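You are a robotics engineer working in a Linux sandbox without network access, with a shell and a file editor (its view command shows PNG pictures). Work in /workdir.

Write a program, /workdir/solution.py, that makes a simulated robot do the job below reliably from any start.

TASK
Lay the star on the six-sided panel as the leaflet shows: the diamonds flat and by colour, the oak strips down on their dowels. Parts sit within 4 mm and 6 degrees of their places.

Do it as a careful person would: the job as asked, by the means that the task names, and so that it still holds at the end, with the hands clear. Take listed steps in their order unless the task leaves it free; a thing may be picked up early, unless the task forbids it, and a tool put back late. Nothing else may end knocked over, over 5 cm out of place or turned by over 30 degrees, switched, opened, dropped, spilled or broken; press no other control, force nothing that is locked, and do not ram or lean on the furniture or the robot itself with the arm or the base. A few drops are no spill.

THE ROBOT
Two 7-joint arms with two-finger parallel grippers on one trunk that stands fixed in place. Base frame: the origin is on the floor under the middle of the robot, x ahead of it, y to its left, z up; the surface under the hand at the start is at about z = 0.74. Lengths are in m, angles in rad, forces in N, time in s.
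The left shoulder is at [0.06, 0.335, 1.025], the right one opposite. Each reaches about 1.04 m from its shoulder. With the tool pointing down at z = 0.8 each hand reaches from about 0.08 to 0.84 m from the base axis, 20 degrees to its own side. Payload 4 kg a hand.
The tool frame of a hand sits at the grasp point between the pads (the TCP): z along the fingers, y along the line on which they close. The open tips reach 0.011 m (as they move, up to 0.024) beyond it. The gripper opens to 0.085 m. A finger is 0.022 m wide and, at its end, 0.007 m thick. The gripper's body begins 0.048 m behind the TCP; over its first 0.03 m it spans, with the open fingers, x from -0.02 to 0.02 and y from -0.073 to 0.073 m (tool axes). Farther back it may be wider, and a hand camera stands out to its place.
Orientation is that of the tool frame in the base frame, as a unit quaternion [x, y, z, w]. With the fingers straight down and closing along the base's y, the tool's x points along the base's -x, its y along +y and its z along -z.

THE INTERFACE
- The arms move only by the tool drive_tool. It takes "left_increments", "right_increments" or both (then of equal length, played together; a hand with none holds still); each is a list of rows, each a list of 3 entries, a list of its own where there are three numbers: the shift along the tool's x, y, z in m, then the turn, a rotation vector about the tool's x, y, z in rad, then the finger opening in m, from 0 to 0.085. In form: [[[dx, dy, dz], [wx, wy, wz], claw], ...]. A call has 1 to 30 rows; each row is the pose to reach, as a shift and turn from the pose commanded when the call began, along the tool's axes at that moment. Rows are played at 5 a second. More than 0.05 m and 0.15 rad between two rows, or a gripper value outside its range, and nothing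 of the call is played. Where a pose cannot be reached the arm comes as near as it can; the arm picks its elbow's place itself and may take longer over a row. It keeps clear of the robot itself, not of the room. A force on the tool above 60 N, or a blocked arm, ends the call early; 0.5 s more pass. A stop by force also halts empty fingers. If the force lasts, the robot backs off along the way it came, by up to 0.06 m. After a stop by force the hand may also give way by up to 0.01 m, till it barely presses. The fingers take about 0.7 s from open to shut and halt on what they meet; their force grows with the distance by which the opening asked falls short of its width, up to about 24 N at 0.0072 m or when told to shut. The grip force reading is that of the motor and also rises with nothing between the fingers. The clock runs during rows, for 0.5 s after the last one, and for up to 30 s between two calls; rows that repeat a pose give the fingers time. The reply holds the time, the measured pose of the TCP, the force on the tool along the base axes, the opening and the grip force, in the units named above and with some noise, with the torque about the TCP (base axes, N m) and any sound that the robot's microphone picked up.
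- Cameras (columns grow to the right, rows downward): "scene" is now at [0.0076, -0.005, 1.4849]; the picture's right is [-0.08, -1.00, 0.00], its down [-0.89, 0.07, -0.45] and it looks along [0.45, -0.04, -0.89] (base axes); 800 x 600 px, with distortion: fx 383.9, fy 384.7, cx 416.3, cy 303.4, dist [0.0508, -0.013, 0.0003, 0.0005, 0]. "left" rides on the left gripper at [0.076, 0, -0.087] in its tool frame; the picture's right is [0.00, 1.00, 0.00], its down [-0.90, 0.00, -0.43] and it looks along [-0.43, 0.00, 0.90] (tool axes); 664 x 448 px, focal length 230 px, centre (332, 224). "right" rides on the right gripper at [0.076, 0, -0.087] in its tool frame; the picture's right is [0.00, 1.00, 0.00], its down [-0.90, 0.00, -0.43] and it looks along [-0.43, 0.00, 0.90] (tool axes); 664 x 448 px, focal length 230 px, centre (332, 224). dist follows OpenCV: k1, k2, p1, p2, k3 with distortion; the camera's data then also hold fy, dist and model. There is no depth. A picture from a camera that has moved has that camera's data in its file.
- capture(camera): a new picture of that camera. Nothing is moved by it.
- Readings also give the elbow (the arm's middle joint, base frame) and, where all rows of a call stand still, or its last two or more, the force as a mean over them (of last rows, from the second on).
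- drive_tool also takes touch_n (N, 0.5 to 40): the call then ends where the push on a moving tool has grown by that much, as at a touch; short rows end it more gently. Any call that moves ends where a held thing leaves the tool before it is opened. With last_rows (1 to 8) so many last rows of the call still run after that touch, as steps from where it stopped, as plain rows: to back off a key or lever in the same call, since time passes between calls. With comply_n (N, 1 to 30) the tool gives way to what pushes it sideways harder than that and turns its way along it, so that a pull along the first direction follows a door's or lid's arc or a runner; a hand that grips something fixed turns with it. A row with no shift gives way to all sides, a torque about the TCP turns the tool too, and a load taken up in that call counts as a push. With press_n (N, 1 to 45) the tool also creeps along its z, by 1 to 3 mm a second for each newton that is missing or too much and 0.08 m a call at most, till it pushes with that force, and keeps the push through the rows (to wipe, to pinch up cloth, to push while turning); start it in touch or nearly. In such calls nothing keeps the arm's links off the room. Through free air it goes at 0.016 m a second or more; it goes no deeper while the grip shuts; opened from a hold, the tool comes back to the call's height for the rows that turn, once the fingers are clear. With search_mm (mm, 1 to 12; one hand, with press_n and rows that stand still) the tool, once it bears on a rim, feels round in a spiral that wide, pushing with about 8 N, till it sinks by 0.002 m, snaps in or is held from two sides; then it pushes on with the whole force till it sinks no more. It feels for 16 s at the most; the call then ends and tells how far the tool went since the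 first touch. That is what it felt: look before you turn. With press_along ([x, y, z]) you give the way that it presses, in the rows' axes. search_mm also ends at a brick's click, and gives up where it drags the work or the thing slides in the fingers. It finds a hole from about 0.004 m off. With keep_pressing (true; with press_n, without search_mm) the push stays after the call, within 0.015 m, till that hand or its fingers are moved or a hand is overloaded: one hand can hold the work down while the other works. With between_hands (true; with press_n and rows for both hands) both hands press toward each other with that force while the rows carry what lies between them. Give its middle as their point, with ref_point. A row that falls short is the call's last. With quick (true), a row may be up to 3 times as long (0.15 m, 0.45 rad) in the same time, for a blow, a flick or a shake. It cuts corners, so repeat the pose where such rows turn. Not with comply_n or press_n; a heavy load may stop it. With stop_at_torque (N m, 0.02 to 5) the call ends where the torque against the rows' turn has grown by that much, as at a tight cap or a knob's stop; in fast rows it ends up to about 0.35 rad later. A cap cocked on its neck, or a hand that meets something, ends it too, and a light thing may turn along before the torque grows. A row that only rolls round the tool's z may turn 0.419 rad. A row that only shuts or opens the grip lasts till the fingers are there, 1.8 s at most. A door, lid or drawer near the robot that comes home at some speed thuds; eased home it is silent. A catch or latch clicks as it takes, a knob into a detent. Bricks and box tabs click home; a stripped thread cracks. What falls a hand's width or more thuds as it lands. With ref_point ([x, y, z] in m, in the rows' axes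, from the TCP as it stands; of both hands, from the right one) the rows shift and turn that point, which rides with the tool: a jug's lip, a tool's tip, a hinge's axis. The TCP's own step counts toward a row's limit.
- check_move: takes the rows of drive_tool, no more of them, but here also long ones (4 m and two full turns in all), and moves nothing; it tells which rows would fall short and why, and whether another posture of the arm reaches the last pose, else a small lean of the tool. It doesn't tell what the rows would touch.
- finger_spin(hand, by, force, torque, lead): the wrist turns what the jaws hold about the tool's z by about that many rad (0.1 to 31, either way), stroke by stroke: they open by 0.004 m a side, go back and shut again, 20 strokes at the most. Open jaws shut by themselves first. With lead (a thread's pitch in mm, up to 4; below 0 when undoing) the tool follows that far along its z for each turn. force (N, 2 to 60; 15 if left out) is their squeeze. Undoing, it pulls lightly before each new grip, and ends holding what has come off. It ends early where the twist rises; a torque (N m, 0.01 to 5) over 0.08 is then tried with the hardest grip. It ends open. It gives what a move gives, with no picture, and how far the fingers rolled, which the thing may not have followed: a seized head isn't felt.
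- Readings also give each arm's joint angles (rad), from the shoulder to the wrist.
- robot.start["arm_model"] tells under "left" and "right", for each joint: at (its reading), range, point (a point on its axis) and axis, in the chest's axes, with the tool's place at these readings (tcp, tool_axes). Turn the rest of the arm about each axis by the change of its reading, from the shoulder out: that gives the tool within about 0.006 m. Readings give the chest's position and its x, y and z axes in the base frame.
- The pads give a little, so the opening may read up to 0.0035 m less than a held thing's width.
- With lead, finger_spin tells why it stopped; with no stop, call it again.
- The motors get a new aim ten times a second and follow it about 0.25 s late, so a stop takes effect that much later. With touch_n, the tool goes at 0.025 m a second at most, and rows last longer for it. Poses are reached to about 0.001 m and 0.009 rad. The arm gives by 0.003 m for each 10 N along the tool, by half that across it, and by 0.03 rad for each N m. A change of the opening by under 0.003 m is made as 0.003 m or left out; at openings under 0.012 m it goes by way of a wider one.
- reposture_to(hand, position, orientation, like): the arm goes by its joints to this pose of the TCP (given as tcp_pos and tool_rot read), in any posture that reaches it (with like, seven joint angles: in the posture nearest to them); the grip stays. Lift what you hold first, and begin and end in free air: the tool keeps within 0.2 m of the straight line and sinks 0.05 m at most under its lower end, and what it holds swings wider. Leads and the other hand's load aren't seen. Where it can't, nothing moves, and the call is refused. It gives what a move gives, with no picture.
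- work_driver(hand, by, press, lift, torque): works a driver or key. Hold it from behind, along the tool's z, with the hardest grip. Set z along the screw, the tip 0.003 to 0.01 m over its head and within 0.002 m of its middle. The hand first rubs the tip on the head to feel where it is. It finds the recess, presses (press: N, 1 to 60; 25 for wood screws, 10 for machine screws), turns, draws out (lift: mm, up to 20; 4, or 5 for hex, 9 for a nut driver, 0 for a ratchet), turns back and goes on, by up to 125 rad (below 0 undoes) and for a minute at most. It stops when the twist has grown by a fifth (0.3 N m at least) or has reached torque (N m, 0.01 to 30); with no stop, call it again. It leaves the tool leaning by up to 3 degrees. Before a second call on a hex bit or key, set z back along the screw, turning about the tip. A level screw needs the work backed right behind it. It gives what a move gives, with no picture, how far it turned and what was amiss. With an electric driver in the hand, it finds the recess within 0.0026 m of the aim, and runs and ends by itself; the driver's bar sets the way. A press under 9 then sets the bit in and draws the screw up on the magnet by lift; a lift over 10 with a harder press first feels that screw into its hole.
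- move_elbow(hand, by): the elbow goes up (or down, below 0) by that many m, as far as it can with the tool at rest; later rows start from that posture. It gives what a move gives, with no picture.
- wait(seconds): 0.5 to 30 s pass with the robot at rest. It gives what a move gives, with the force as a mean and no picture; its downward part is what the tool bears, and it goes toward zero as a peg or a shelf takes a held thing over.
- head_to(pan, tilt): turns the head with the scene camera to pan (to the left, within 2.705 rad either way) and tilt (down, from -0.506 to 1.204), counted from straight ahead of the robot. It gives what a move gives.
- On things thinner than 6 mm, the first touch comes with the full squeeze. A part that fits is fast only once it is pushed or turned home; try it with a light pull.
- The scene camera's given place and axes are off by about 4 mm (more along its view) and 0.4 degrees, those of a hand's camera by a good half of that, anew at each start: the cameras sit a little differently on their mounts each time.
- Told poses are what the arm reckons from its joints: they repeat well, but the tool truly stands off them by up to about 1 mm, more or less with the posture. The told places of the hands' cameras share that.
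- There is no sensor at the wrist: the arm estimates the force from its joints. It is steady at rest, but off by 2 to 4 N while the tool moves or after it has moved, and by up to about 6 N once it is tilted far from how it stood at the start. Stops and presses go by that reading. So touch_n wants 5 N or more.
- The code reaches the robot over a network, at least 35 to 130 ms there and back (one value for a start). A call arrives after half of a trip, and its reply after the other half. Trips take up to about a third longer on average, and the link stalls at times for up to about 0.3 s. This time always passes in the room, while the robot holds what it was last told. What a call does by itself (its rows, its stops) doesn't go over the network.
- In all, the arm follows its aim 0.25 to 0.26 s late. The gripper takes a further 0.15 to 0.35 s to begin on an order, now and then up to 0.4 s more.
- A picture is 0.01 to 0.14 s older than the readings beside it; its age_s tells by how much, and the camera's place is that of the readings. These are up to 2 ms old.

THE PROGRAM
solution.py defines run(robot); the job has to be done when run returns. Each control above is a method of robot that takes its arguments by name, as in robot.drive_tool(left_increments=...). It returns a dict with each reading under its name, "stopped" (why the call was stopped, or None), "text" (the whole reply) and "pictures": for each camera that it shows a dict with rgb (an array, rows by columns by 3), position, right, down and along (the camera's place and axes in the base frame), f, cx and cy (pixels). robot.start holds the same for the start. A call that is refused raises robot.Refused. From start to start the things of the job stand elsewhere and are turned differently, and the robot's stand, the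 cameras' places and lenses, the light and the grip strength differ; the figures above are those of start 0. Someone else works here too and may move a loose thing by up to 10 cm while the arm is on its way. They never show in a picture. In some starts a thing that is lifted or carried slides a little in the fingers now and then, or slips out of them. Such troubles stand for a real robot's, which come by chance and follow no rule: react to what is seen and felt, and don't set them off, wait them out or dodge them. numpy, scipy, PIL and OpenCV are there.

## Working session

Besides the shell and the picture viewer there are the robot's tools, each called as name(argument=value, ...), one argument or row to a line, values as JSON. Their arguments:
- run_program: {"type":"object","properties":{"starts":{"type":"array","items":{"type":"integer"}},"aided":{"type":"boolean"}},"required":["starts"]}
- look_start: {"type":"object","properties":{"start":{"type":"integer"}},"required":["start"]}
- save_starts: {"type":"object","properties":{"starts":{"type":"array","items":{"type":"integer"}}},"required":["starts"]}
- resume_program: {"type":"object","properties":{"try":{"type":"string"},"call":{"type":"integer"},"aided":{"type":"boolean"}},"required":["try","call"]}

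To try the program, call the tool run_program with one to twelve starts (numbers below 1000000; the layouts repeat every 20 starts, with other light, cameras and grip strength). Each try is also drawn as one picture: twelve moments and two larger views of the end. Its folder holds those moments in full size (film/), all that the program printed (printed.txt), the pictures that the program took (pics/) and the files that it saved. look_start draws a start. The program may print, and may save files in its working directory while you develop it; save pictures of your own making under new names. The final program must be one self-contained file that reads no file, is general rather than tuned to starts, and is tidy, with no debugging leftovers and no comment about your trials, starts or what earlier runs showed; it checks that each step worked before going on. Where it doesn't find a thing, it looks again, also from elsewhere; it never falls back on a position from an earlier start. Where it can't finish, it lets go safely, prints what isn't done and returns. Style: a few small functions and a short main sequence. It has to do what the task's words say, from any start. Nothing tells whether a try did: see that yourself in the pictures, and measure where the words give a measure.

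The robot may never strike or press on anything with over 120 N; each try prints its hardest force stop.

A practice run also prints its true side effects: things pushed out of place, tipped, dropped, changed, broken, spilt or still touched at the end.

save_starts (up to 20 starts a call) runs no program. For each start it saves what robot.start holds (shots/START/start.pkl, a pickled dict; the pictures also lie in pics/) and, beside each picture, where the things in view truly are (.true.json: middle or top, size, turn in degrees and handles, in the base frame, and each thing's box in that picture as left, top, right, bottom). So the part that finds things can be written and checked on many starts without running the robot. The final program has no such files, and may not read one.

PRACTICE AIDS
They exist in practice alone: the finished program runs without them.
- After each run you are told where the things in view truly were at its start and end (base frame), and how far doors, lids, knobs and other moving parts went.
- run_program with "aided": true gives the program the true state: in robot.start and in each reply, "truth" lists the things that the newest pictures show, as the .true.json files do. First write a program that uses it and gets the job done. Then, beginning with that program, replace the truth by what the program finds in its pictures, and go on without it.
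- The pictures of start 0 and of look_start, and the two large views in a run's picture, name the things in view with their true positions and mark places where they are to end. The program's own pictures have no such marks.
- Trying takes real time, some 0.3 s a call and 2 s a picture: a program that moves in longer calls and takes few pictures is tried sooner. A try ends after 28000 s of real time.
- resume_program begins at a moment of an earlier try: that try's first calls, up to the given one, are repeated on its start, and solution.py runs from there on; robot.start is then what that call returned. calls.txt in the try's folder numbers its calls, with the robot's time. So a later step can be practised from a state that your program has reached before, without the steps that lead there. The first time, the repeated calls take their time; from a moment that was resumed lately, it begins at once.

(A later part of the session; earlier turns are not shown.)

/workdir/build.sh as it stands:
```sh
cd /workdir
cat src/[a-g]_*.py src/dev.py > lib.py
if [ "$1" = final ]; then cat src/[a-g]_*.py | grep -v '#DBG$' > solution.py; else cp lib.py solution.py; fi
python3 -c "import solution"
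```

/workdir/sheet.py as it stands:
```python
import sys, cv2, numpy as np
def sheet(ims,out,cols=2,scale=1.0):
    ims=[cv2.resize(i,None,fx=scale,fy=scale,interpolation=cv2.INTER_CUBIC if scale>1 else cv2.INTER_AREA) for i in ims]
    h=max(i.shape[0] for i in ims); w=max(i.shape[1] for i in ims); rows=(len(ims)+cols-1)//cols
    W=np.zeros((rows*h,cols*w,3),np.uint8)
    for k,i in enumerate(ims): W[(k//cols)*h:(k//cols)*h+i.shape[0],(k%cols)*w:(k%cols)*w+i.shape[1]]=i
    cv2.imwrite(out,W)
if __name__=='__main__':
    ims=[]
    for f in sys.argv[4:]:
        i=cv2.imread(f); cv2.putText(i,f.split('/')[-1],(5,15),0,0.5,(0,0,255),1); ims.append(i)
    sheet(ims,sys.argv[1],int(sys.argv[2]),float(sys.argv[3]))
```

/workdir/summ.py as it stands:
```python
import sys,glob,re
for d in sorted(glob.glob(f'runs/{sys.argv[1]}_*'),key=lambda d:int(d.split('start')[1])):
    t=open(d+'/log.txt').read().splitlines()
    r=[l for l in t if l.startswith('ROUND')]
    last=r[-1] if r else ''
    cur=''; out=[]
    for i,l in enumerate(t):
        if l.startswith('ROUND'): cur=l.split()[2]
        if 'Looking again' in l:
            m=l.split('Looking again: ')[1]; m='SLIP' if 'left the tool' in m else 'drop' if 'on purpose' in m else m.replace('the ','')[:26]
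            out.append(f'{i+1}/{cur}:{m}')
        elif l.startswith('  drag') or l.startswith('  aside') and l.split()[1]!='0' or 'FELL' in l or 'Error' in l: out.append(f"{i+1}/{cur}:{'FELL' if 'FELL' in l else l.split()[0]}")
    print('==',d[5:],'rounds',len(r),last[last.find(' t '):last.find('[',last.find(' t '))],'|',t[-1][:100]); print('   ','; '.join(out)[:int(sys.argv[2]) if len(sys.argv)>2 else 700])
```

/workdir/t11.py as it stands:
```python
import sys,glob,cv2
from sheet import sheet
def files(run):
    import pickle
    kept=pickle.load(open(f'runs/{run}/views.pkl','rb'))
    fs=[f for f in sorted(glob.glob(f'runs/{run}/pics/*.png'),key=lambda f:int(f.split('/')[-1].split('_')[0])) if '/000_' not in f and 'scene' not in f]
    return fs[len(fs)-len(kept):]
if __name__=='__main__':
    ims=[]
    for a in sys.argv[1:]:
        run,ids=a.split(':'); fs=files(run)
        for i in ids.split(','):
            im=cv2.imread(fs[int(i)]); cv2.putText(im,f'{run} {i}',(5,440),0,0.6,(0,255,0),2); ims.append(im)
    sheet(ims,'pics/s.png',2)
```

run_program(
  starts=[39,63,31,549,66,67,68,70,72,75],
)

```text
start 39: the program ran to its end; ended at 1737 s after 877 calls; force stops 0; side effects: none; picture: runs/029_start39/film.png
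truly, at the start (base frame, m): oak edge strip middle [0.659, -0.121, 0.755], turned -61.0 degrees; oak edge strip middle [0.649, 0.207, 0.757], turned 86.0 degrees; oak edge strip middle [0.617, -0.333, 0.757], turned -90.0 degrees; oak edge strip middle [0.644, 0.415, 0.757], turned -40.0 degrees; oak edge strip middle [0.572, -0.263, 0.757], turned -90.0 degrees; oak edge strip middle [0.572, 0.307, 0.757], turned -90.0 degrees; teal diamond middle [0.508, -0.165, 0.757], turned 65.0 degrees; orange diamond middle [0.385, 0.312, 0.757], turned 1.0 degrees; blue diamond middle [0.487, 0.435, 0.757], turned -126.0 degrees; teal diamond middle [0.37, -0.389, 0.757], turned 152.0 degrees; orange diamond middle [0.351, 0.201, 0.757], turned 102.0 degrees; blue diamond middle [0.49, -0.268, 0.757], turned 3.0 degrees; cream diamond middle [0.375, -0.131, 0.757], turned -1.0 degrees; cream diamond middle [0.366, -0.26, 0.757], turned 7.0 degrees; cream diamond middle [0.37, 0.448, 0.757], turned -15.0 degrees; cream diamond middle [0.44, 0.2, 0.757], turned 118.0 degrees
truly, at the end (base frame, m): oak edge strip middle [0.441, -0.057, 0.769], turned 150.0 degrees; oak edge strip middle [0.44, 0.101, 0.769], turned 30.0 degrees; oak edge strip middle [0.395, 0.021, 0.769], turned 90.0 degrees; oak edge strip middle [0.533, -0.057, 0.769], turned -149.0 degrees; oak edge strip middle [0.578, 0.023, 0.769], turned -90.0 degrees; oak edge strip middle [0.532, 0.102, 0.769], turned -30.0 degrees; teal diamond middle [0.447, 0.022, 0.769], turned 0.0 degrees; orange diamond middle [0.467, -0.015, 0.769], turned 60.0 degrees; blue diamond middle [0.467, 0.058, 0.769], turned -60.0 degrees; teal diamond middle [0.529, 0.023, 0.769], turned 180.0 degrees; orange diamond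 middle [0.508, 0.059, 0.769], turned 60.0 degrees; blue diamond middle [0.508, -0.013, 0.769], turned -61.0 degrees; cream diamond middle [0.55, -0.013, 0.769], turned 60.0 degrees; cream diamond middle [0.549, 0.059, 0.769], turned 120.0 degrees; cream diamond middle [0.487, 0.094, 0.769], turned 0.0 degrees; cream diamond middle [0.425, 0.058, 0.769], turned 61.0 degrees
The star is laid.

start 63: the program ran to its end; ended at 4678 s after 1641 calls; force stops 0; side effects: none; picture: runs/029_start63/film.png
truly, at the start (base frame, m): oak edge strip middle [0.666, -0.046, 0.757], turned -93.0 degrees; oak edge strip middle [0.667, 0.287, 0.757], turned -90.0 degrees; oak edge strip middle [0.717, -0.274, 0.754], turned 41.0 degrees; oak edge strip middle [0.716, 0.475, 0.748], turned 100.0 degrees; oak edge strip middle [0.622, -0.213, 0.757], turned -90.0 degrees; oak edge strip middle [0.622, 0.357, 0.757], turned -90.0 degrees; teal diamond middle [0.543, -0.141, 0.757], turned 6.0 degrees; orange diamond middle [0.423, 0.388, 0.757], turned -65.0 degrees; blue diamond middle [0.553, 0.51, 0.755], turned 20.0 degrees; teal diamond middle [0.415, -0.335, 0.757], turned -89.0 degrees; orange diamond middle [0.435, 0.267, 0.757], turned -4.0 degrees; blue diamond middle [0.54, -0.218, 0.757], turned 3.0 degrees; cream diamond middle [0.366, -0.087, 0.756], turned 113.0 degrees; cream diamond middle [0.401, -0.202, 0.757], turned 34.0 degrees; cream diamond middle [0.361, 0.496, 0.754], turned 61.0 degrees; cream diamond middle [0.54, 0.267, 0.757], turned 5.0 degrees
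truly, at the end (base frame, m): oak edge strip middle [0.666, -0.046, 0.757], turned -93.0 degrees; oak edge strip middle [0.583, 0.152, 0.769], turned -30.0 degrees; oak edge strip middle [0.55, -0.137, 0.773], turned -156.0 degrees; oak edge strip middle [0.583, -0.007, 0.769], turned -150.0 degrees; oak edge strip middle [0.625, -0.188, 0.757], turned -90.0 degrees; oak edge strip middle [0.629, 0.073, 0.769], turned -90.0 degrees; teal diamond middle [0.543, -0.141, 0.757], turned 6.0 degrees; orange diamond middle [0.558, 0.109, 0.769], turned -120.0 degrees; blue diamond middle [0.517, 0.107, 0.769], turned 121.0 degrees; teal diamond middle [0.579, 0.073, 0.769], turned -180.0 degrees; orange diamond middle [0.517, 0.036, 0.769], turned 60.0 degrees; blue diamond middle [0.559, 0.038, 0.769], turned -61.0 degrees; cream diamond middle [0.485, -0.269, 0.757], turned 120.0 degrees; cream diamond middle [0.599, 0.109, 0.769], turned 120.0 degrees; cream diamond middle [0.626, 0.343, 0.757], turned -149.0 degrees; cream diamond middle [0.538, 0.144, 0.769], turned 1.0 degrees
Not laid: {'teal': 1, 'cream': 2, 'oak': 3}

start 31: the program ran to its end; ended at 1715 s after 809 calls; force stops 0; side effects: none; picture: runs/029_start31/film.png
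truly, at the start (base frame, m): oak edge strip middle [0.617, -0.343, 0.757], turned -90.0 degrees; oak edge strip middle [0.667, 0.036, 0.748], turned 88.0 degrees; oak edge strip middle [0.663, -0.482, 0.755], turned -179.0 degrees; oak edge strip middle [0.617, 0.227, 0.757], turned -90.0 degrees; oak edge strip middle [0.572, -0.413, 0.757], turned -90.0 degrees; oak edge strip middle [0.572, 0.157, 0.757], turned -90.0 degrees; teal diamond middle [0.523, -0.303, 0.757], turned -160.0 degrees; orange diamond middle [0.385, 0.162, 0.757], turned 1.0 degrees; blue diamond middle [0.506, 0.29, 0.757], turned 111.0 degrees; teal diamond middle [0.379, -0.555, 0.757], turned -86.0 degrees; orange diamond middle [0.313, 0.017, 0.755], turned -92.0 degrees; blue diamond middle [0.49, -0.418, 0.757], turned 3.0 degrees; cream diamond middle [0.348, -0.306, 0.757], turned -68.0 degrees; cream diamond middle [0.342, -0.419, 0.757], turned -112.0 degrees; cream diamond middle [0.365, 0.274, 0.757], turned -134.0 degrees; cream diamond middle [0.49, 0.067, 0.757], turned 5.0 degrees
truly, at the end (base frame, m): oak edge strip middle [0.534, -0.207, 0.769], turned -149.0 degrees; oak edge strip middle [0.442, -0.208, 0.769], turned 150.0 degrees; oak edge strip middle [0.395, -0.129, 0.769], turned 90.0 degrees; oak edge strip middle [0.441, -0.049, 0.769], turned 30.0 degrees; oak edge strip middle [0.579, -0.127, 0.769], turned -90.0 degrees; oak edge strip middle [0.532, -0.049, 0.769], turned -30.0 degrees; teal diamond middle [0.445, -0.128, 0.769], turned -180.0 degrees; orange diamond middle [0.508, -0.092, 0.769], turned 60.0 degrees; blue diamond middle [0.509, -0.165, 0.769], turned 121.0 degrees; teal diamond middle [0.529, -0.128, 0.769], turned 1.0 degrees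; orange diamond middle [0.467, -0.164, 0.769], turned -119.0 degrees; blue diamond middle [0.466, -0.091, 0.769], turned -60.0 degrees; cream diamond middle [0.55, -0.092, 0.769], turned -60.0 degrees; cream diamond middle [0.488, -0.2, 0.769], turned 0.0 degrees; cream diamond middle [0.55, -0.163, 0.769], turned -119.0 degrees; cream diamond middle [0.425, -0.164, 0.769], turned -59.0 degrees
The star is laid.

start 549: the program ran to its end; ended at 1494 s after 761 calls; force stops 0; side effects: none; picture: runs/029_start549/film.png
truly, at the start (base frame, m): oak edge strip middle [0.722, -0.101, 0.757], turned -98.0 degrees; oak edge strip middle [0.758, 0.188, 0.756], turned -126.0 degrees; oak edge strip middle [0.766, -0.298, 0.748], turned -87.0 degrees; oak edge strip middle [0.733, 0.42, 0.757], turned -95.0 degrees; oak edge strip middle [0.672, -0.263, 0.757], turned -90.0 degrees; oak edge strip middle [0.672, 0.307, 0.757], turned -90.0 degrees; teal diamond middle [0.646, -0.166, 0.757], turned 2.0 degrees; orange diamond middle [0.461, 0.344, 0.757], turned -70.0 degrees; blue diamond middle [0.615, 0.427, 0.757], turned -159.0 degrees; teal diamond middle [0.485, -0.363, 0.757], turned 2.0 degrees; orange diamond middle [0.485, 0.217, 0.757], turned -4.0 degrees; blue diamond middle [0.59, -0.268, 0.757], turned 3.0 degrees; cream diamond middle [0.468, -0.205, 0.757], turned 0.0 degrees; cream diamond middle [0.485, -0.268, 0.757], turned 4.0 degrees; cream diamond middle [0.439, 0.437, 0.757], turned -3.0 degrees; cream diamond middle [0.611, 0.206, 0.757], turned 82.0 degrees
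truly, at the end (base frame, m): oak edge strip middle [0.638, -0.059, 0.769], turned -149.0 degrees; oak edge strip middle [0.543, 0.098, 0.769], turned 31.0 degrees; oak edge strip middle [0.546, -0.061, 0.769], turned 151.0 degrees; oak edge strip middle [0.499, 0.017, 0.769], turned 91.0 degrees; oak edge strip middle [0.682, 0.022, 0.769], turned -89.0 degrees; oak edge strip middle [0.634, 0.099, 0.769], turned -29.0 degrees; teal diamond middle [0.549, 0.019, 0.769], turned -179.0 degrees; orange diamond middle [0.611, 0.056, 0.769], turned -119.0 degrees; blue diamond middle [0.57, 0.054, 0.769], turned -59.0 degrees; teal diamond middle [0.633, 0.021, 0.769], turned 1.0 degrees; orange diamond middle [0.571, -0.018, 0.769], turned 61.0 degrees; blue diamond middle [0.612, -0.015, 0.769], turned -60.0 degrees; cream diamond middle [0.654, -0.015, 0.769], turned 61.0 degrees; cream diamond middle [0.592, -0.053, 0.769], turned 1.0 degrees; cream diamond middle [0.652, 0.057, 0.769], turned -59.0 degrees; cream diamond middle [0.528, 0.055, 0.769], turned 61.0 degrees
The star is laid.

start 66: the program ran to its end; ended at 1403 s after 692 calls; force stops 0; side effects: none; picture: runs/029_start66/film.png
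truly, at the start (base frame, m): oak edge strip middle [0.64, -0.279, 0.757], turned -55.0 degrees; oak edge strip middle [0.638, 0.04, 0.757], turned -94.0 degrees; oak edge strip middle [0.617, -0.433, 0.757], turned -90.0 degrees; oak edge strip middle [0.645, 0.289, 0.757], turned -118.0 degrees; oak edge strip middle [0.572, -0.363, 0.757], turned -90.0 degrees; oak edge strip middle [0.619, 0.156, 0.757], turned 24.0 degrees; teal diamond middle [0.49, -0.273, 0.757], turned -6.0 degrees; orange diamond middle [0.436, 0.231, 0.757], turned 104.0 degrees; blue diamond middle [0.509, 0.34, 0.757], turned -142.0 degrees; teal diamond middle [0.353, -0.463, 0.757], turned 79.0 degrees; orange diamond middle [0.362, 0.106, 0.757], turned 21.0 degrees; blue diamond middle [0.462, -0.365, 0.757], turned 16.0 degrees; cream diamond middle [0.341, -0.163, 0.757], turned 84.0 degrees; cream diamond middle [0.342, -0.313, 0.757], turned 115.0 degrees; cream diamond middle [0.344, 0.291, 0.757], turned 5.0 degrees; cream diamond middle [0.497, 0.1, 0.757], turned 58.0 degrees
truly, at the end (base frame, m): oak edge strip middle [0.441, -0.15, 0.769], turned 149.0 degrees; oak edge strip middle [0.445, 0.009, 0.769], turned 29.0 degrees; oak edge strip middle [0.533, -0.152, 0.769], turned -151.0 degrees; oak edge strip middle [0.536, 0.007, 0.769], turned -32.0 degrees; oak edge strip middle [0.58, -0.073, 0.769], turned -91.0 degrees; oak edge strip middle [0.397, -0.07, 0.769], turned 89.0 degrees; teal diamond middle [0.447, -0.07, 0.769], turned -1.0 degrees; orange diamond middle [0.467, -0.108, 0.769], turned 59.0 degrees; blue diamond middle [0.509, -0.108, 0.769], turned -61.0 degrees; teal diamond middle [0.531, -0.072, 0.769], turned -1.0 degrees; orange diamond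 middle [0.51, -0.037, 0.769], turned 58.0 degrees; blue diamond middle [0.469, -0.034, 0.769], turned -62.0 degrees; cream diamond middle [0.55, -0.109, 0.769], turned 59.0 degrees; cream diamond middle [0.552, -0.037, 0.769], turned 119.0 degrees; cream diamond middle [0.491, 0.001, 0.769], turned -2.0 degrees; cream diamond middle [0.426, -0.105, 0.769], turned 119.0 degrees
The star is laid.

start 67: the program ran to its end; ended at 1831 s after 905 calls; force stops 0; side effects: none; picture: runs/029_start67/film.png
truly, at the start (base frame, m): oak edge strip middle [0.743, -0.219, 0.757], turned 127.0 degrees; oak edge strip middle [0.717, 0.137, 0.757], turned -90.0 degrees; oak edge strip middle [0.717, -0.433, 0.757], turned -90.0 degrees; oak edge strip middle [0.717, 0.277, 0.757], turned -90.0 degrees; oak edge strip middle [0.672, -0.363, 0.757], turned -90.0 degrees; oak edge strip middle [0.672, 0.207, 0.757], turned -90.0 degrees; teal diamond middle [0.602, -0.288, 0.757], turned 105.0 degrees; orange diamond middle [0.446, 0.221, 0.757], turned -51.0 degrees; blue diamond middle [0.616, 0.295, 0.757], turned -78.0 degrees; teal diamond middle [0.536, -0.511, 0.756], turned 64.0 degrees; orange diamond middle [0.412, 0.056, 0.755], turned -76.0 degrees; blue diamond middle [0.576, -0.398, 0.757], turned 82.0 degrees; cream diamond middle [0.505, -0.258, 0.757], turned -109.0 degrees; cream diamond middle [0.429, -0.366, 0.757], turned 139.0 degrees; cream diamond middle [0.485, 0.307, 0.757], turned -2.0 degrees; cream diamond middle [0.59, 0.117, 0.757], turned 5.0 degrees
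truly, at the end (base frame, m): oak edge strip middle [0.543, 0.001, 0.769], turned 30.0 degrees; oak edge strip middle [0.543, -0.158, 0.769], turned 150.0 degrees; oak edge strip middle [0.681, -0.078, 0.769], turned -90.0 degrees; oak edge strip middle [0.497, -0.079, 0.769], turned 89.0 degrees; oak edge strip middle [0.634, -0.158, 0.769], turned -150.0 degrees; oak edge strip middle [0.635, 0.001, 0.769], turned -30.0 degrees; teal diamond middle [0.549, -0.078, 0.769], turned 0.0 degrees; orange diamond middle [0.611, -0.043, 0.769], turned -120.0 degrees; blue diamond middle [0.57, -0.042, 0.769], turned -60.0 degrees; teal diamond middle [0.632, -0.078, 0.769], turned 0.0 degrees; orange diamond middle [0.568, -0.115, 0.769], turned -120.0 degrees; blue diamond middle [0.609, -0.114, 0.769], turned 119.0 degrees; cream diamond middle [0.651, -0.114, 0.769], turned -119.0 degrees; cream diamond middle [0.652, -0.042, 0.769], turned 120.0 degrees; cream diamond middle [0.59, -0.006, 0.769], turned 0.0 degrees; cream diamond middle [0.527, -0.043, 0.769], turned 61.0 degrees
The star is laid.

start 68: the program ran to its end; ended at 1490 s after 754 calls; force stops 0; side effects: none; picture: runs/029_start68/film.png
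truly, at the start (base frame, m): oak edge strip middle [0.716, -0.148, 0.748], turned -91.0 degrees; oak edge strip middle [0.696, 0.213, 0.757], turned -75.0 degrees; oak edge strip middle [0.667, -0.283, 0.757], turned -90.0 degrees; oak edge strip middle [0.692, 0.422, 0.757], turned 62.0 degrees; oak edge strip middle [0.622, -0.213, 0.757], turned -90.0 degrees; oak edge strip middle [0.622, 0.357, 0.757], turned -90.0 degrees; teal diamond middle [0.555, -0.119, 0.757], turned 108.0 degrees; orange diamond middle [0.404, 0.357, 0.757], turned -59.0 degrees; blue diamond middle [0.551, 0.509, 0.756], turned 113.0 degrees; teal diamond middle [0.431, -0.336, 0.757], turned 22.0 degrees; orange diamond middle [0.433, 0.252, 0.757], turned -16.0 degrees; blue diamond middle [0.54, -0.218, 0.757], turned 3.0 degrees; cream diamond middle [0.462, -0.099, 0.757], turned -174.0 degrees; cream diamond middle [0.406, -0.209, 0.757], turned -152.0 degrees; cream diamond middle [0.437, 0.476, 0.757], turned 77.0 degrees; cream diamond middle [0.554, 0.276, 0.757], turned 59.0 degrees
truly, at the end (base frame, m): oak edge strip middle [0.446, 0.073, 0.769], turned 90.0 degrees; oak edge strip middle [0.583, 0.152, 0.769], turned -30.0 degrees; oak edge strip middle [0.492, -0.007, 0.769], turned 150.0 degrees; oak edge strip middle [0.492, 0.152, 0.769], turned 30.0 degrees; oak edge strip middle [0.584, -0.007, 0.769], turned -149.0 degrees; oak edge strip middle [0.629, 0.072, 0.769], turned -90.0 degrees; teal diamond middle [0.496, 0.072, 0.769], turned -180.0 degrees; orange diamond middle [0.56, 0.109, 0.769], turned -120.0 degrees; blue diamond middle [0.518, 0.108, 0.769], turned 120.0 degrees; teal diamond middle [0.58, 0.073, 0.769], turned 0.0 degrees; orange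 diamond middle [0.518, 0.036, 0.769], turned 60.0 degrees; blue diamond middle [0.56, 0.038, 0.769], turned -60.0 degrees; cream diamond middle [0.601, 0.037, 0.769], turned -120.0 degrees; cream diamond middle [0.601, 0.109, 0.769], turned 120.0 degrees; cream diamond middle [0.539, 0.144, 0.769], turned 0.0 degrees; cream diamond middle [0.476, 0.035, 0.769], turned 121.0 degrees
The star is laid.

start 70: the program ran to its end; ended at 1436 s after 762 calls; force stops 0; side effects: none; picture: runs/029_start70/film.png
truly, at the start (base frame, m): oak edge strip middle [0.643, -0.28, 0.757], turned -113.0 degrees; oak edge strip middle [0.614, 0.055, 0.757], turned -4.0 degrees; oak edge strip middle [0.669, -0.481, 0.754], turned 35.0 degrees; oak edge strip middle [0.66, 0.235, 0.754], turned 106.0 degrees; oak edge strip middle [0.572, -0.413, 0.757], turned -90.0 degrees; oak edge strip middle [0.569, 0.185, 0.757], turned 95.0 degrees; teal diamond middle [0.49, -0.323, 0.757], turned -6.0 degrees; orange diamond middle [0.385, 0.162, 0.757], turned 1.0 degrees; blue diamond middle [0.49, 0.291, 0.757], turned 85.0 degrees; teal diamond middle [0.389, -0.55, 0.757], turned 134.0 degrees; orange diamond middle [0.325, 0.072, 0.757], turned 88.0 degrees; blue diamond middle [0.498, -0.434, 0.757], turned 2.0 degrees; cream diamond middle [0.385, -0.323, 0.757], turned -3.0 degrees; cream diamond middle [0.365, -0.413, 0.757], turned -95.0 degrees; cream diamond middle [0.396, 0.297, 0.757], turned 66.0 degrees; cream diamond middle [0.451, 0.04, 0.757], turned -24.0 degrees
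truly, at the end (base frame, m): oak edge strip middle [0.534, -0.208, 0.769], turned -150.0 degrees; oak edge strip middle [0.441, -0.049, 0.769], turned 30.0 degrees; oak edge strip middle [0.442, -0.208, 0.769], turned 151.0 degrees; oak edge strip middle [0.395, -0.128, 0.769], turned 90.0 degrees; oak edge strip middle [0.579, -0.128, 0.769], turned -90.0 degrees; oak edge strip middle [0.533, -0.049, 0.769], turned -30.0 degrees; teal diamond middle [0.446, -0.129, 0.769], turned 1.0 degrees; orange diamond middle [0.508, -0.094, 0.769], turned 60.0 degrees; blue diamond middle [0.51, -0.165, 0.769], turned 120.0 degrees; teal diamond middle [0.53, -0.129, 0.769], turned -180.0 degrees; orange diamond middle [0.467, -0.165, 0.769], turned 60.0 degrees; blue diamond middle [0.467, -0.092, 0.769], turned -60.0 degrees; cream diamond middle [0.551, -0.164, 0.769], turned 60.0 degrees; cream diamond middle [0.549, -0.091, 0.769], turned -60.0 degrees; cream diamond middle [0.487, -0.056, 0.769], turned 0.0 degrees; cream diamond middle [0.425, -0.093, 0.769], turned 60.0 degrees
The star is laid.

start 72: the program ran to its end; ended at 2179 s after 1036 calls; force stops 0; side effects: none; picture: runs/029_start72/film.png
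truly, at the start (base frame, m): oak edge strip middle [0.709, -0.145, 0.754], turned -100.0 degrees; oak edge strip middle [0.679, 0.196, 0.757], turned -3.0 degrees; oak edge strip middle [0.667, -0.333, 0.757], turned -90.0 degrees; oak edge strip middle [0.692, 0.394, 0.757], turned -57.0 degrees; oak edge strip middle [0.622, -0.263, 0.757], turned -90.0 degrees; oak edge strip middle [0.622, 0.307, 0.757], turned -90.0 degrees; teal diamond middle [0.592, -0.138, 0.757], turned 167.0 degrees; orange diamond middle [0.393, 0.322, 0.757], turned -122.0 degrees; blue diamond middle [0.551, 0.462, 0.755], turned -131.0 degrees; teal diamond middle [0.445, -0.406, 0.757], turned 87.0 degrees; orange diamond middle [0.38, 0.216, 0.757], turned 47.0 degrees; blue diamond middle [0.518, -0.286, 0.757], turned 6.0 degrees; cream diamond middle [0.378, -0.176, 0.757], turned -37.0 degrees; cream diamond middle [0.405, -0.295, 0.757], turned 150.0 degrees; cream diamond middle [0.388, 0.462, 0.754], turned -11.0 degrees; cream diamond middle [0.521, 0.201, 0.757], turned 179.0 degrees
truly, at the end (base frame, m): oak edge strip middle [0.447, 0.024, 0.769], turned 90.0 degrees; oak edge strip middle [0.493, 0.103, 0.769], turned 30.0 degrees; oak edge strip middle [0.584, -0.056, 0.769], turned -150.0 degrees; oak edge strip middle [0.492, -0.056, 0.769], turned 150.0 degrees; oak edge strip middle [0.63, 0.023, 0.769], turned -90.0 degrees; oak edge strip middle [0.585, 0.102, 0.769], turned -30.0 degrees; teal diamond middle [0.58, 0.024, 0.769], turned -1.0 degrees; orange diamond middle [0.56, 0.06, 0.769], turned -121.0 degrees; blue diamond middle [0.518, 0.059, 0.769], turned -61.0 degrees; teal diamond middle [0.496, 0.024, 0.769], turned 0.0 degrees; orange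 diamond middle [0.518, -0.012, 0.769], turned 60.0 degrees; blue diamond middle [0.559, -0.011, 0.769], turned -60.0 degrees; cream diamond middle [0.6, -0.012, 0.769], turned -121.0 degrees; cream diamond middle [0.602, 0.059, 0.769], turned 120.0 degrees; cream diamond middle [0.538, -0.048, 0.769], turned 0.0 degrees; cream diamond middle [0.476, -0.012, 0.769], turned -60.0 degrees
The star is laid.

start 75: the program ran to its end; ended at 1524 s after 786 calls; force stops 0; side effects: none; picture: runs/029_start75/film.png
truly, at the start (base frame, m): oak edge strip middle [0.699, -0.085, 0.757], turned 128.0 degrees; oak edge strip middle [0.684, 0.22, 0.757], turned -100.0 degrees; oak edge strip middle [0.667, -0.283, 0.757], turned -90.0 degrees; oak edge strip middle [0.679, 0.473, 0.757], turned 102.0 degrees; oak edge strip middle [0.622, -0.213, 0.757], turned -90.0 degrees; oak edge strip middle [0.622, 0.338, 0.757], turned -89.0 degrees; teal diamond middle [0.54, -0.123, 0.757], turned -6.0 degrees; orange diamond middle [0.435, 0.362, 0.757], turned 1.0 degrees; blue diamond middle [0.555, 0.449, 0.757], turned 7.0 degrees; teal diamond middle [0.424, -0.299, 0.757], turned 146.0 degrees; orange diamond middle [0.408, 0.256, 0.757], turned 179.0 degrees; blue diamond middle [0.54, -0.218, 0.757], turned 3.0 degrees; cream diamond middle [0.402, -0.111, 0.757], turned -142.0 degrees; cream diamond middle [0.435, -0.218, 0.757], turned 4.0 degrees; cream diamond middle [0.41, 0.455, 0.757], turned 10.0 degrees; cream diamond middle [0.54, 0.267, 0.757], turned 5.0 degrees
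truly, at the end (base frame, m): oak edge strip middle [0.446, 0.075, 0.769], turned 90.0 degrees; oak edge strip middle [0.491, -0.004, 0.769], turned 150.0 degrees; oak edge strip middle [0.583, -0.005, 0.769], turned -150.0 degrees; oak edge strip middle [0.492, 0.154, 0.769], turned 29.0 degrees; oak edge strip middle [0.63, 0.074, 0.769], turned -90.0 degrees; oak edge strip middle [0.584, 0.154, 0.769], turned -30.0 degrees; teal diamond middle [0.496, 0.075, 0.769], turned 0.0 degrees; orange diamond middle [0.517, 0.037, 0.769], turned 60.0 degrees; blue diamond middle [0.517, 0.11, 0.769], turned -61.0 degrees; teal diamond middle [0.581, 0.075, 0.769], turned 180.0 degrees; orange diamond middle [0.56, 0.11, 0.769], turned -120.0 degrees; blue diamond middle [0.559, 0.04, 0.769], turned -60.0 degrees; cream diamond middle [0.538, 0.146, 0.769], turned 180.0 degrees; cream diamond middle [0.601, 0.039, 0.769], turned 60.0 degrees; cream diamond middle [0.601, 0.111, 0.769], turned -60.0 degrees; cream diamond middle [0.476, 0.038, 0.769], turned -60.0 degrees
The star is laid.
```

```bash
cd /workdir; sh build.sh; python3 summ.py 029 2600
```

```text
== 029_start31 rounds 41  t 1661.9 cpu 391  | The star is laid.
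    95/2:part could not be made out; 110/2:part could not be made out; 126/2:what was seen belongs to p; 137/2:part is not where it was; 204/4:drop; 242/4:part could not be made out; 262/4:drop; 383/8:FELL; 384/8:hand did not arrive; 403/8:part is not where it was; 425/8:what was seen belongs to p; 443/8:part is not where it was; 460/8:FELL; 461/8:hand did not arrive; 479/8:FELL; 480/8:hand did not arrive; 497/8:part is not where it was; 637/11:drop; 697/12:drop; 726/12:drop; 858/15:drop; 919/16:part is not where it was; 943/16:part is not where it was
== 029_start39 rounds 42  t 1681.0 cpu 339  | The star is laid.
    77/1:drop; 138/2:drop; 159/2:drop; 178/2:drop; 198/2:drop; 241/3:SLIP; 261/3:drop; 299/3:SLIP; 367/5:SLIP; 381/5:part is not where it was; 402/5:drop; 477/7:SLIP; 495/7:part could not be made out; 511/7:part is not where it was; 562/8:drop; 670/10:drop; 689/10:part is not where it was; 1015/17:aside; 1049/17:drop
== 029_start63 rounds 55  t 4518.4 cpu 1899  | Not laid: {'teal': 1, 'cream': 2, 'oak': 3}
    53/0:drop; 153/2:drop; 214/3:drop; 233/3:aside; 254/3:drop; 359/5:drop; 401/5:drop; 563/10:SLIP; 620/11:drop; 649/11:drop; 728/12:part is not where it was; 748/12:part is not where it was; 777/12:part is not where it was; 806/12:part is not where it was; 836/12:part is not where it was; 857/12:part is not where it was; 895/12:part is not where it was; 924/12:part is not where it was; 961/12:part is not where it was; 990/12:part is not where it was; 1027/12:part is not where it was; 1064/12:part is not where it was; 1102/12:part is not where it was; 1139/12:part is not where it was; 1176/12:part is not where it was; 1213/12:part is not where it was; 1250/12:part is not where it was; 1287/12:part is not where it was; 1324/12:part is not where it was; 1361/12:part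 is not where it was; 1398/12:part is not where it was; 1427/12:part is not where it was; 1464/12:part is not where it was; 1501/12:part is not where it was; 1538/12:part is not where it was; 1575/12:part is not where it was
== 029_start66 rounds 29  t 1343.6 cpu 204  | The star is laid.
    218/7:part could not be made out; 241/7:drop; 265/7:drop; 347/9:drop; 402/10:aside; 492/12:drop; 580/14:part is not where it was; 611/14:drop; 638/14:drag; 671/15:drop; 704/15:drop; 812/17:drop
== 029_start67 rounds 42  t 1772.9 cpu 382  | The star is laid.
    52/0:drop; 70/0:drop; 85/0:drag; 176/4:drop; 196/4:drop; 364/8:drop; 385/8:drag; 596/14:drop; 694/15:drop; 726/15:drop; 760/15:drop; 795/8:drop; 825/15:drag; 857/15:drop; 927/16:drop; 963/16:drop; 998/16:aside; 1031/16:drop; 1130/17:aside; 1132/17:drop; 1165/17:aside; 1167/17:drop; 1200/17:aside
== 029_start68 rounds 33  t 1387.7 cpu 259  | The star is laid.
    51/0:part was not felt; 69/0:drop; 83/0:drag; 172/4:drop; 193/4:drop; 240/5:drop; 258/5:drag; 338/8:drop; 359/8:drag; 409/9:drop; 434/9:aside; 577/12:drop; 611/12:drop; 779/16:drop; 803/16:part is not where it was; 875/17:drop
== 029_start70 rounds 33  t 1387.1 cpu 257  | The star is laid.
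    75/1:drop; 117/2:drop; 184/4:drop; 230/5:drop; 412/10:drop; 463/10:fingers missed part; 482/10:part is not where it was; 508/10:drop; 666/14:drop; 702/14:drop; 799/15:drop
== 029_start72 rounds 51  t 2102.8 cpu 492  | The star is laid.
    54/0:drop; 71/0:aside; 88/0:drop; 103/0:drag; 144/1:drop; 159/1:drag; 227/4:drop; 244/4:drag; 266/5:drop; 285/5:part was not felt; 304/5:drag; 365/5:drag; 490/8:drop; 513/8:drag; 694/10:drop; 721/10:drop; 777/10:drop; 801/10:drag; 826/10:aside; 852/10:drop; 879/10:drop; 938/11:drop; 962/11:drag; 991/12:drop; 1115/14:drop; 1179/2:drag
== 029_start75 rounds 34  t 1464.9 cpu 244  | The star is laid.
    75/1:drop; 219/6:drop; 242/6:drop; 292/7:drop; 308/7:part is not where it was; 418/10:drop; 473/10:drag; 501/11:drop; 530/11:drop; 557/11:drop; 585/11:drop; 712/14:drop; 779/15:drop; 887/17:drop; 955/17:drop
== 029_start549 rounds 32  t 1453.0 cpu 260  | The star is laid.
    172/5:drop; 275/8:SLIP; 299/8:SLIP; 354/9:drop; 497/12:SLIP; 527/12:drop; 588/12:part does not sit in finge; 613/12:drag; 643/13:drop; 743/15:drop; 887/17:drop; 923/17:drop; 954/17:drag
```

```bash
cd /workdir && sed -n 700,925p runs/029_start63/log.txt | grep -v "placed\|  panel" | cut -c1-170 | head -110; echo; sed -n 372,385p runs/029_start31/log.txt | grep -v "placed\|  panel" | cut -c1-220;  sed -n 455,481p runs/029_start31/log.txt | grep -v "placed\|  panel" | cut -c1-220
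```

```text
  grasp 0.4165278268335771 -30.0 0.0199 [-0.    0.   24.01  0.   -0.   60.  ]
  straddle [-0.33 -0.21  0.51  0.12  0.44  0.26]
  gripped 0.0409
  view 148 right 1311.6
  view 149 right 1313.3
  hold [-0.22 -0.01  0.26  0.02 -0.04 -0.36] z 23.5 [71.94 -3.31  4.44 71.48 61.74 61.7  61.55] 0.0409   edges orange [(69, 0.86)]
  down [0. 0.] [-0.25  0.09 -7.02 -0.26 -0.14  0.18] entry 11.0 0.012
  pressed -0.02
  view 150 right 1335.3
  view 151 right 1337.1
ROUND place 12 teal laid 12 loose 8 missing [] t 1337.1 cpu 263 [ 0.51  0.96 -0.25  0.85  0.21  1.35  0.88]
  grasp 8.33078420106212 -135.0 -0.0043 [   4.      6.93   24.01   -0.     -0.   -120.  ]
  view 152 right 1341.0
   faint []
Looking again: the part is not where it was
  view 153 right 1346.4
  view 154 right 1348.3
ROUND place 12 teal laid 12 loose 7 missing [] t 1348.3 cpu 273 [ 0.74  0.78 -0.09  1.19  0.07  1.16 -0.04]
  grasp 0.4 -160.0 0.0133 [ 0.   0.  32.4 -0.  -0.  -0. ]
  view 155 right 1358.5
   faint [0.15]
Looking again: the part is not where it was
  view 156 right 1363.9
  view 157 right 1365.8
ROUND place 12 teal laid 12 loose 6 missing ['teal'] t 1365.8 cpu 283 [ 0.81  0.85  0.02  1.05 -0.01  1.24 -0.45]
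  view 158 left 1380.8
  view 159 left 1387.7
  view 160 right 1399.1
  view 161 right 1405.8
  view 162 left 1417.1
  view 163 left 1423.9
   spot teal 0.29 [ 507.2  -111.92  769.6    30.  ] EDGE
  view 164 right 1435.2
  view 165 right 1441.6
  grasp 0.4878739132026455 -150.0 0.0145 [  0.    0.   32.4   0.   -0.  180. ]
  view 166 right 1451.8
   faint []
Looking again: the part is not where it was
  view 167 right 1457.4
  view 168 right 1459.3
ROUND place 12 teal laid 12 loose 6 missing ['teal'] t 1459.3 cpu 331 [ 0.84  0.82  0.08  1.1  -0.07  1.22 -0.23]
  view 169 left 1473.8
  view 170 left 1480.6
  view 171 right 1491.8
  view 172 right 1498.5
  view 173 left 1509.8
  view 174 left 1516.5
   spot teal 0.3 [ 529.2   -99.92  769.6  -150.  ] EDGE
  view 175 right 1527.7
  view 176 right 1534.1
  grasp 0.4784737507154365 -150.0 0.0133 [ 0.  -0.  32.4  0.  -0.   0. ]
  view 177 right 1544.7
   faint [0.15]
Looking again: the part is not where it was
  view 178 right 1550.2
  view 179 right 1552.0
ROUND place 12 teal laid 12 loose 6 missing ['teal'] t 1552.0 cpu 379 [ 0.78  0.82 -0.04  1.1   0.03  1.21 -0.3 ]
  view 180 left 1566.8
  view 181 left 1573.9
  view 182 right 1585.0
  view 183 right 1591.8
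  view 184 left 1603.0
   spot cream 0.3 [759.2  -39.92 755.   -90.  ] 
  view 185 left 1609.5
   spot teal 0.29 [ 529.2   -99.92  769.6  -150.  ] EDGE
  view 186 right 1620.6
  view 187 right 1626.8
  grasp 1.7645841583585513 -150.0 0.0133 [ 0.  -0.  32.4  0.  -0.   0. ]
  view 188 right 1636.9
   faint [0.15]
Looking again: the part is not where it was
  view 189 right 1642.3
  view 190 right 1644.2
   spot teal 0.28 [ 543.27  -89.81  769.6  -160.  ] EDGE
ROUND place 12 teal laid 12 loose 8 missing [] t 1644.2 cpu 425 [ 0.79  0.82 -0.02  1.11  0.01  1.21 -0.28]
  grasp 1.3287020701322123 20.0 0.0133 [  0.   -0.   32.4   0.   -0.  180. ]
  view 191 right 1657.8
   faint [0.15]
Looking again: the part is not where it was
  view 192 right 1663.3
  view 193 right 1665.2
ROUND place 12 teal laid 12 loose 7 missing ['teal'] t 1665.2 cpu 434 [ 0.6   1.14 -0.59  0.53  0.53  1.55  2.25]
  view 194 left 1678.6
  view 195 left 1684.8
  view 196 right 1695.3
  view 197 right 1701.7
  view 198 left 1712.6
  view 199 left 1718.7
   spot teal 0.27 [ 529.2   -99.92  769.6  -150.  ] EDGE
  view 200 right 1729.0
  view 201 right 1735.0
  view 202 left 1745.2
  view 203 left 1751.1
  view 204 right 1760.8
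  view 205 right 1766.7
  view 206 left 1779.3
   spot cream 0.28 [789.2  364.08 755.   -30.  ] 
  view 207 left 1784.9
  view 208 right 1795.0
  view 209 right 1800.5
  grasp 1.1572465272079149 -150.0 0.0133 [ 0.  -0.  32.4  0.  -0.   0. ]
  view 210 right 1810.2
   faint [0.15]
Looking again: the part is not where it was
  view 211 right 1815.3
  view 212 right 1817.2
ROUND place 12 teal laid 12 loose 8 missing ['teal'] t 1817.2 cpu 506 [ 0.78  0.82 -0.04  1.11  0.03  1.21 -0.29]
  view 213 left 1830.3
  view 214 left 1836.3
  view 215 right 1846.9

ROUND place 8 cream laid 8 loose 11 missing [] t 747.9 cpu 168 [ 0.97  0.73  0.22  1.31 -0.15  1.12  0.83]
  grasp 0.32811614790068755 -95.0 0.0997 [  0.     0.    24.01   0.    -0.   180.  ]
  view 91 right 753.9
   spot cream 0.3 [ 231.38 -384.12  754.9    85.  ] 
  grasp 0.32811614790068755 -95.0 0.103 [ -0.     0.    24.01   0.    -0.   180.  ]
   SHORT right 757.3 [ 251.9  -407.1   834.6    -0.      0.13  -94.94] [ 21.12 -22.41   7.75  -0.08  -0.08   0.06] [ 1.3  1.9 -2.1] [-0.83  0.26 -0.53  2.53  0.34  0.41  1.5 ] 0.052 FELL SHORT
Looking again: the hand did not arrive
unwound right 762.6 [ 419.6  -360.2  1049.8    -0.12   -0.    -60.1 ] [-0.49  0.17 -0.48  1.68  0.08  1.31  2.09] [ 0.12 -0.37  1.44]
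ROUND place 8 cream laid 8 loose 11 missing [] t 835.6 cpu 213 [ 1.08  0.82  0.67  1.26 -0.5   1.22  0.12]
  grasp 0.9898708513039421 -95.0 0.0981 [ -8.     0.    24.01   0.    -0.   180.  ]
  view 104 right 849.5
   spot cream 0.29 [ 231.38 -338.12  754.9    85.  ] 
  grasp 0.9898708513039421 -95.0 0.1055 [ -8.     0.    24.01   0.    -0.   180.  ]
   SHORT right 854.5 [ 258.2  -370.6   837.5    -0.39   -0.    -94.78] [ 22.18 -29.42  10.61  -0.23   0.25   0.22] [-1.7  0.1 -0.3] [-1.01  0.37 -1.01  2.52  0.68  0.52  0.92] 0.052 FELL SHORT
Looking again: the hand did not arrive
unwound right 860.4 [ 419.5  -359.6  1050.     -0.12   -0.    -59.9 ] [-0.49  0.17 -0.48  1.69  0.08  1.31  2.09] [ 0.12 -0.37  1.44]
  view 105 right 864.4
  view 106 right 866.3
ROUND place 8 cream laid 8 loose 11 missing [] t 866.3 cpu 223 [ 0.12  0.71 -0.46  1.42  0.33  1.09  1.45]
  grasp 0.7962787698397414 -95.0 0.1026 [ -8.     0.    24.01   0.    -0.   180.  ]
  view 107 right 876.9
   spot cream 0.28 [ 231.38 -302.12  754.9    85.  ] 
  grasp 0.7962787698397414 -95.0 0.1026 [ -8.    -0.    24.01   0.    -0.   180.  ]
   SHORT right 880.0 [ 263.2  -336.3   839.8     0.13   -0.13  -94.94] [ 23.31 -34.69  12.8    0.16  -0.01   0.06] [-0.1  0.  -1.3] [-0.48  0.23 -0.52  2.53  0.28  0.42  1.2 ] 0.052 FELL SHORT
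Looking again: the hand did not arrive
unwound right 885.1 [ 420.  -360.3 1050.    -0.    -0.   -60. ] [-0.49  0.17 -0.48  1.68  0.08  1.31  2.09] [ 0.12 -0.37  1.44]
```

```bash
cd /workdir && python3 t11.py 029_start63:152,155,161,164 029_start31:91,104; grep -n "DROPPED" runs/029_start63/log.txt | cut -c1-150; sed -n 214,256p runs/029_start63/log.txt | grep -v "placed\|  panel\|view" | cut -c1-170
```

```text
52:DROPPED oak [605.6   14.6  827.5    0.13  -0.25 -89.51] [ 72.35 -85.73  41.99]
152:DROPPED oak [ 571.2   -81.2   828.1    -0.16   -0.   -158.57] [  21.29 -180.64   42.3 ]
213:DROPPED cream [565.9  130.1  826.8    0.25   0.25  83.35] [21.51 80.5  43.27]
253:DROPPED cream [572.8  108.8  826.2   -0.     0.38 -89.59] [37.25 35.8  43.4 ]
358:DROPPED teal [565.2   50.9  827.3   -0.12   0.12 -29.43] [ 28.98 -21.73  42.  ]
400:DROPPED teal [534.7    5.8  826.7   -0.12   0.23 -24.6 ] [-16.8  -88.48  42.36]
619:DROPPED orange [485.2   61.5  827.6    0.13  -0.    83.35] [-57.9   15.49  42.56]
648:DROPPED orange [471.2  119.9  828.2    0.23   0.11   7.68] [-67.18  51.11  43.01]
Looking again: dropped on purpose
   spot cream 0.43 [585.52 189.54 769.6  140.  ] EDGE
ROUND place 3 cream laid 3 loose 16 missing [] t 487.8 cpu 111 [ 0.18  0.6  -0.45  1.63  0.3   0.98  0.96]
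  grasp 0.6924182013739746 140.0 0.0057 [ 0.   0.  32.4  0.  -0.   0. ]
   spot cream 0.47 [585.52 189.54 769.6  140.  ] EDGE
  grasp 0.6924182013739746 140.0 0.0057 [ 0.   0.  32.4  0.  -0.   0. ]
  measure cream [567.13 206.11 768.56   0.18   0.32 -39.64] roll -90 fit 0.81
   edges cream [(91, 0.84), (46, 0.76)] colour 92 1.0
  grasp 0.4396561549360719 140.0 0.0107 [  0.    0.   32.4   0.   -0.  180. ]
  straddle [-0.08 -0.05  0.26 -0.51 -0.06 -0.13]
  gripped 0.0158
  aside -90 [ 625.11  357.32  777.07    0.57  -78.12 -161.97] 0.019266955652650797
ROUND place 3 cream laid 3 loose 16 missing [] t 526.9 cpu 122 [ 0.63  0.68  0.02  1.39 -0.02  1.07 -0.61]
  grasp 0.5978119866748074 -115.0 0.0115 [   0.      0.     24.01   -0.     -0.   -120.  ]
   spot cream 0.71 [ 401.54 -202.55  755.      5.  ] 
   spot cream 0.49 [363.54 -88.55 755.   -90.  ] 
  grasp 0.5978119866748074 -115.0 0.0321 [   0.      0.     24.01   -0.     -0.   -120.  ]
  measure cream [ 401.48 -202.02  756.42   -0.45   -0.54    4.04] roll 0 fit 0.75
   edges cream [(114, 0.74), (91, 0.81)] colour 120 0.99
  grasp 0.5963598082650146 4.0 0.0223 [-0.   -0.   24.01  0.   -0.    0.  ]
  straddle [ 0.08  0.03  0.23 -0.01  0.34  0.02]
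  gripped 0.0409
   SHORT right 558.7 [ 437.4  -137.2   828.3    -0.11   -0.11  -15.98] [-50.65 219.89   0.04  -0.02   0.17  59.16] [-1.8 -2.1  1.7] [ 0.11  0.63 -0.53  1.88  0.45  0.75  
DROPPED cream [572.8  108.8  826.2   -0.     0.38 -89.59] [37.25 35.8  43.4 ]
Looking again: dropped on purpose
```

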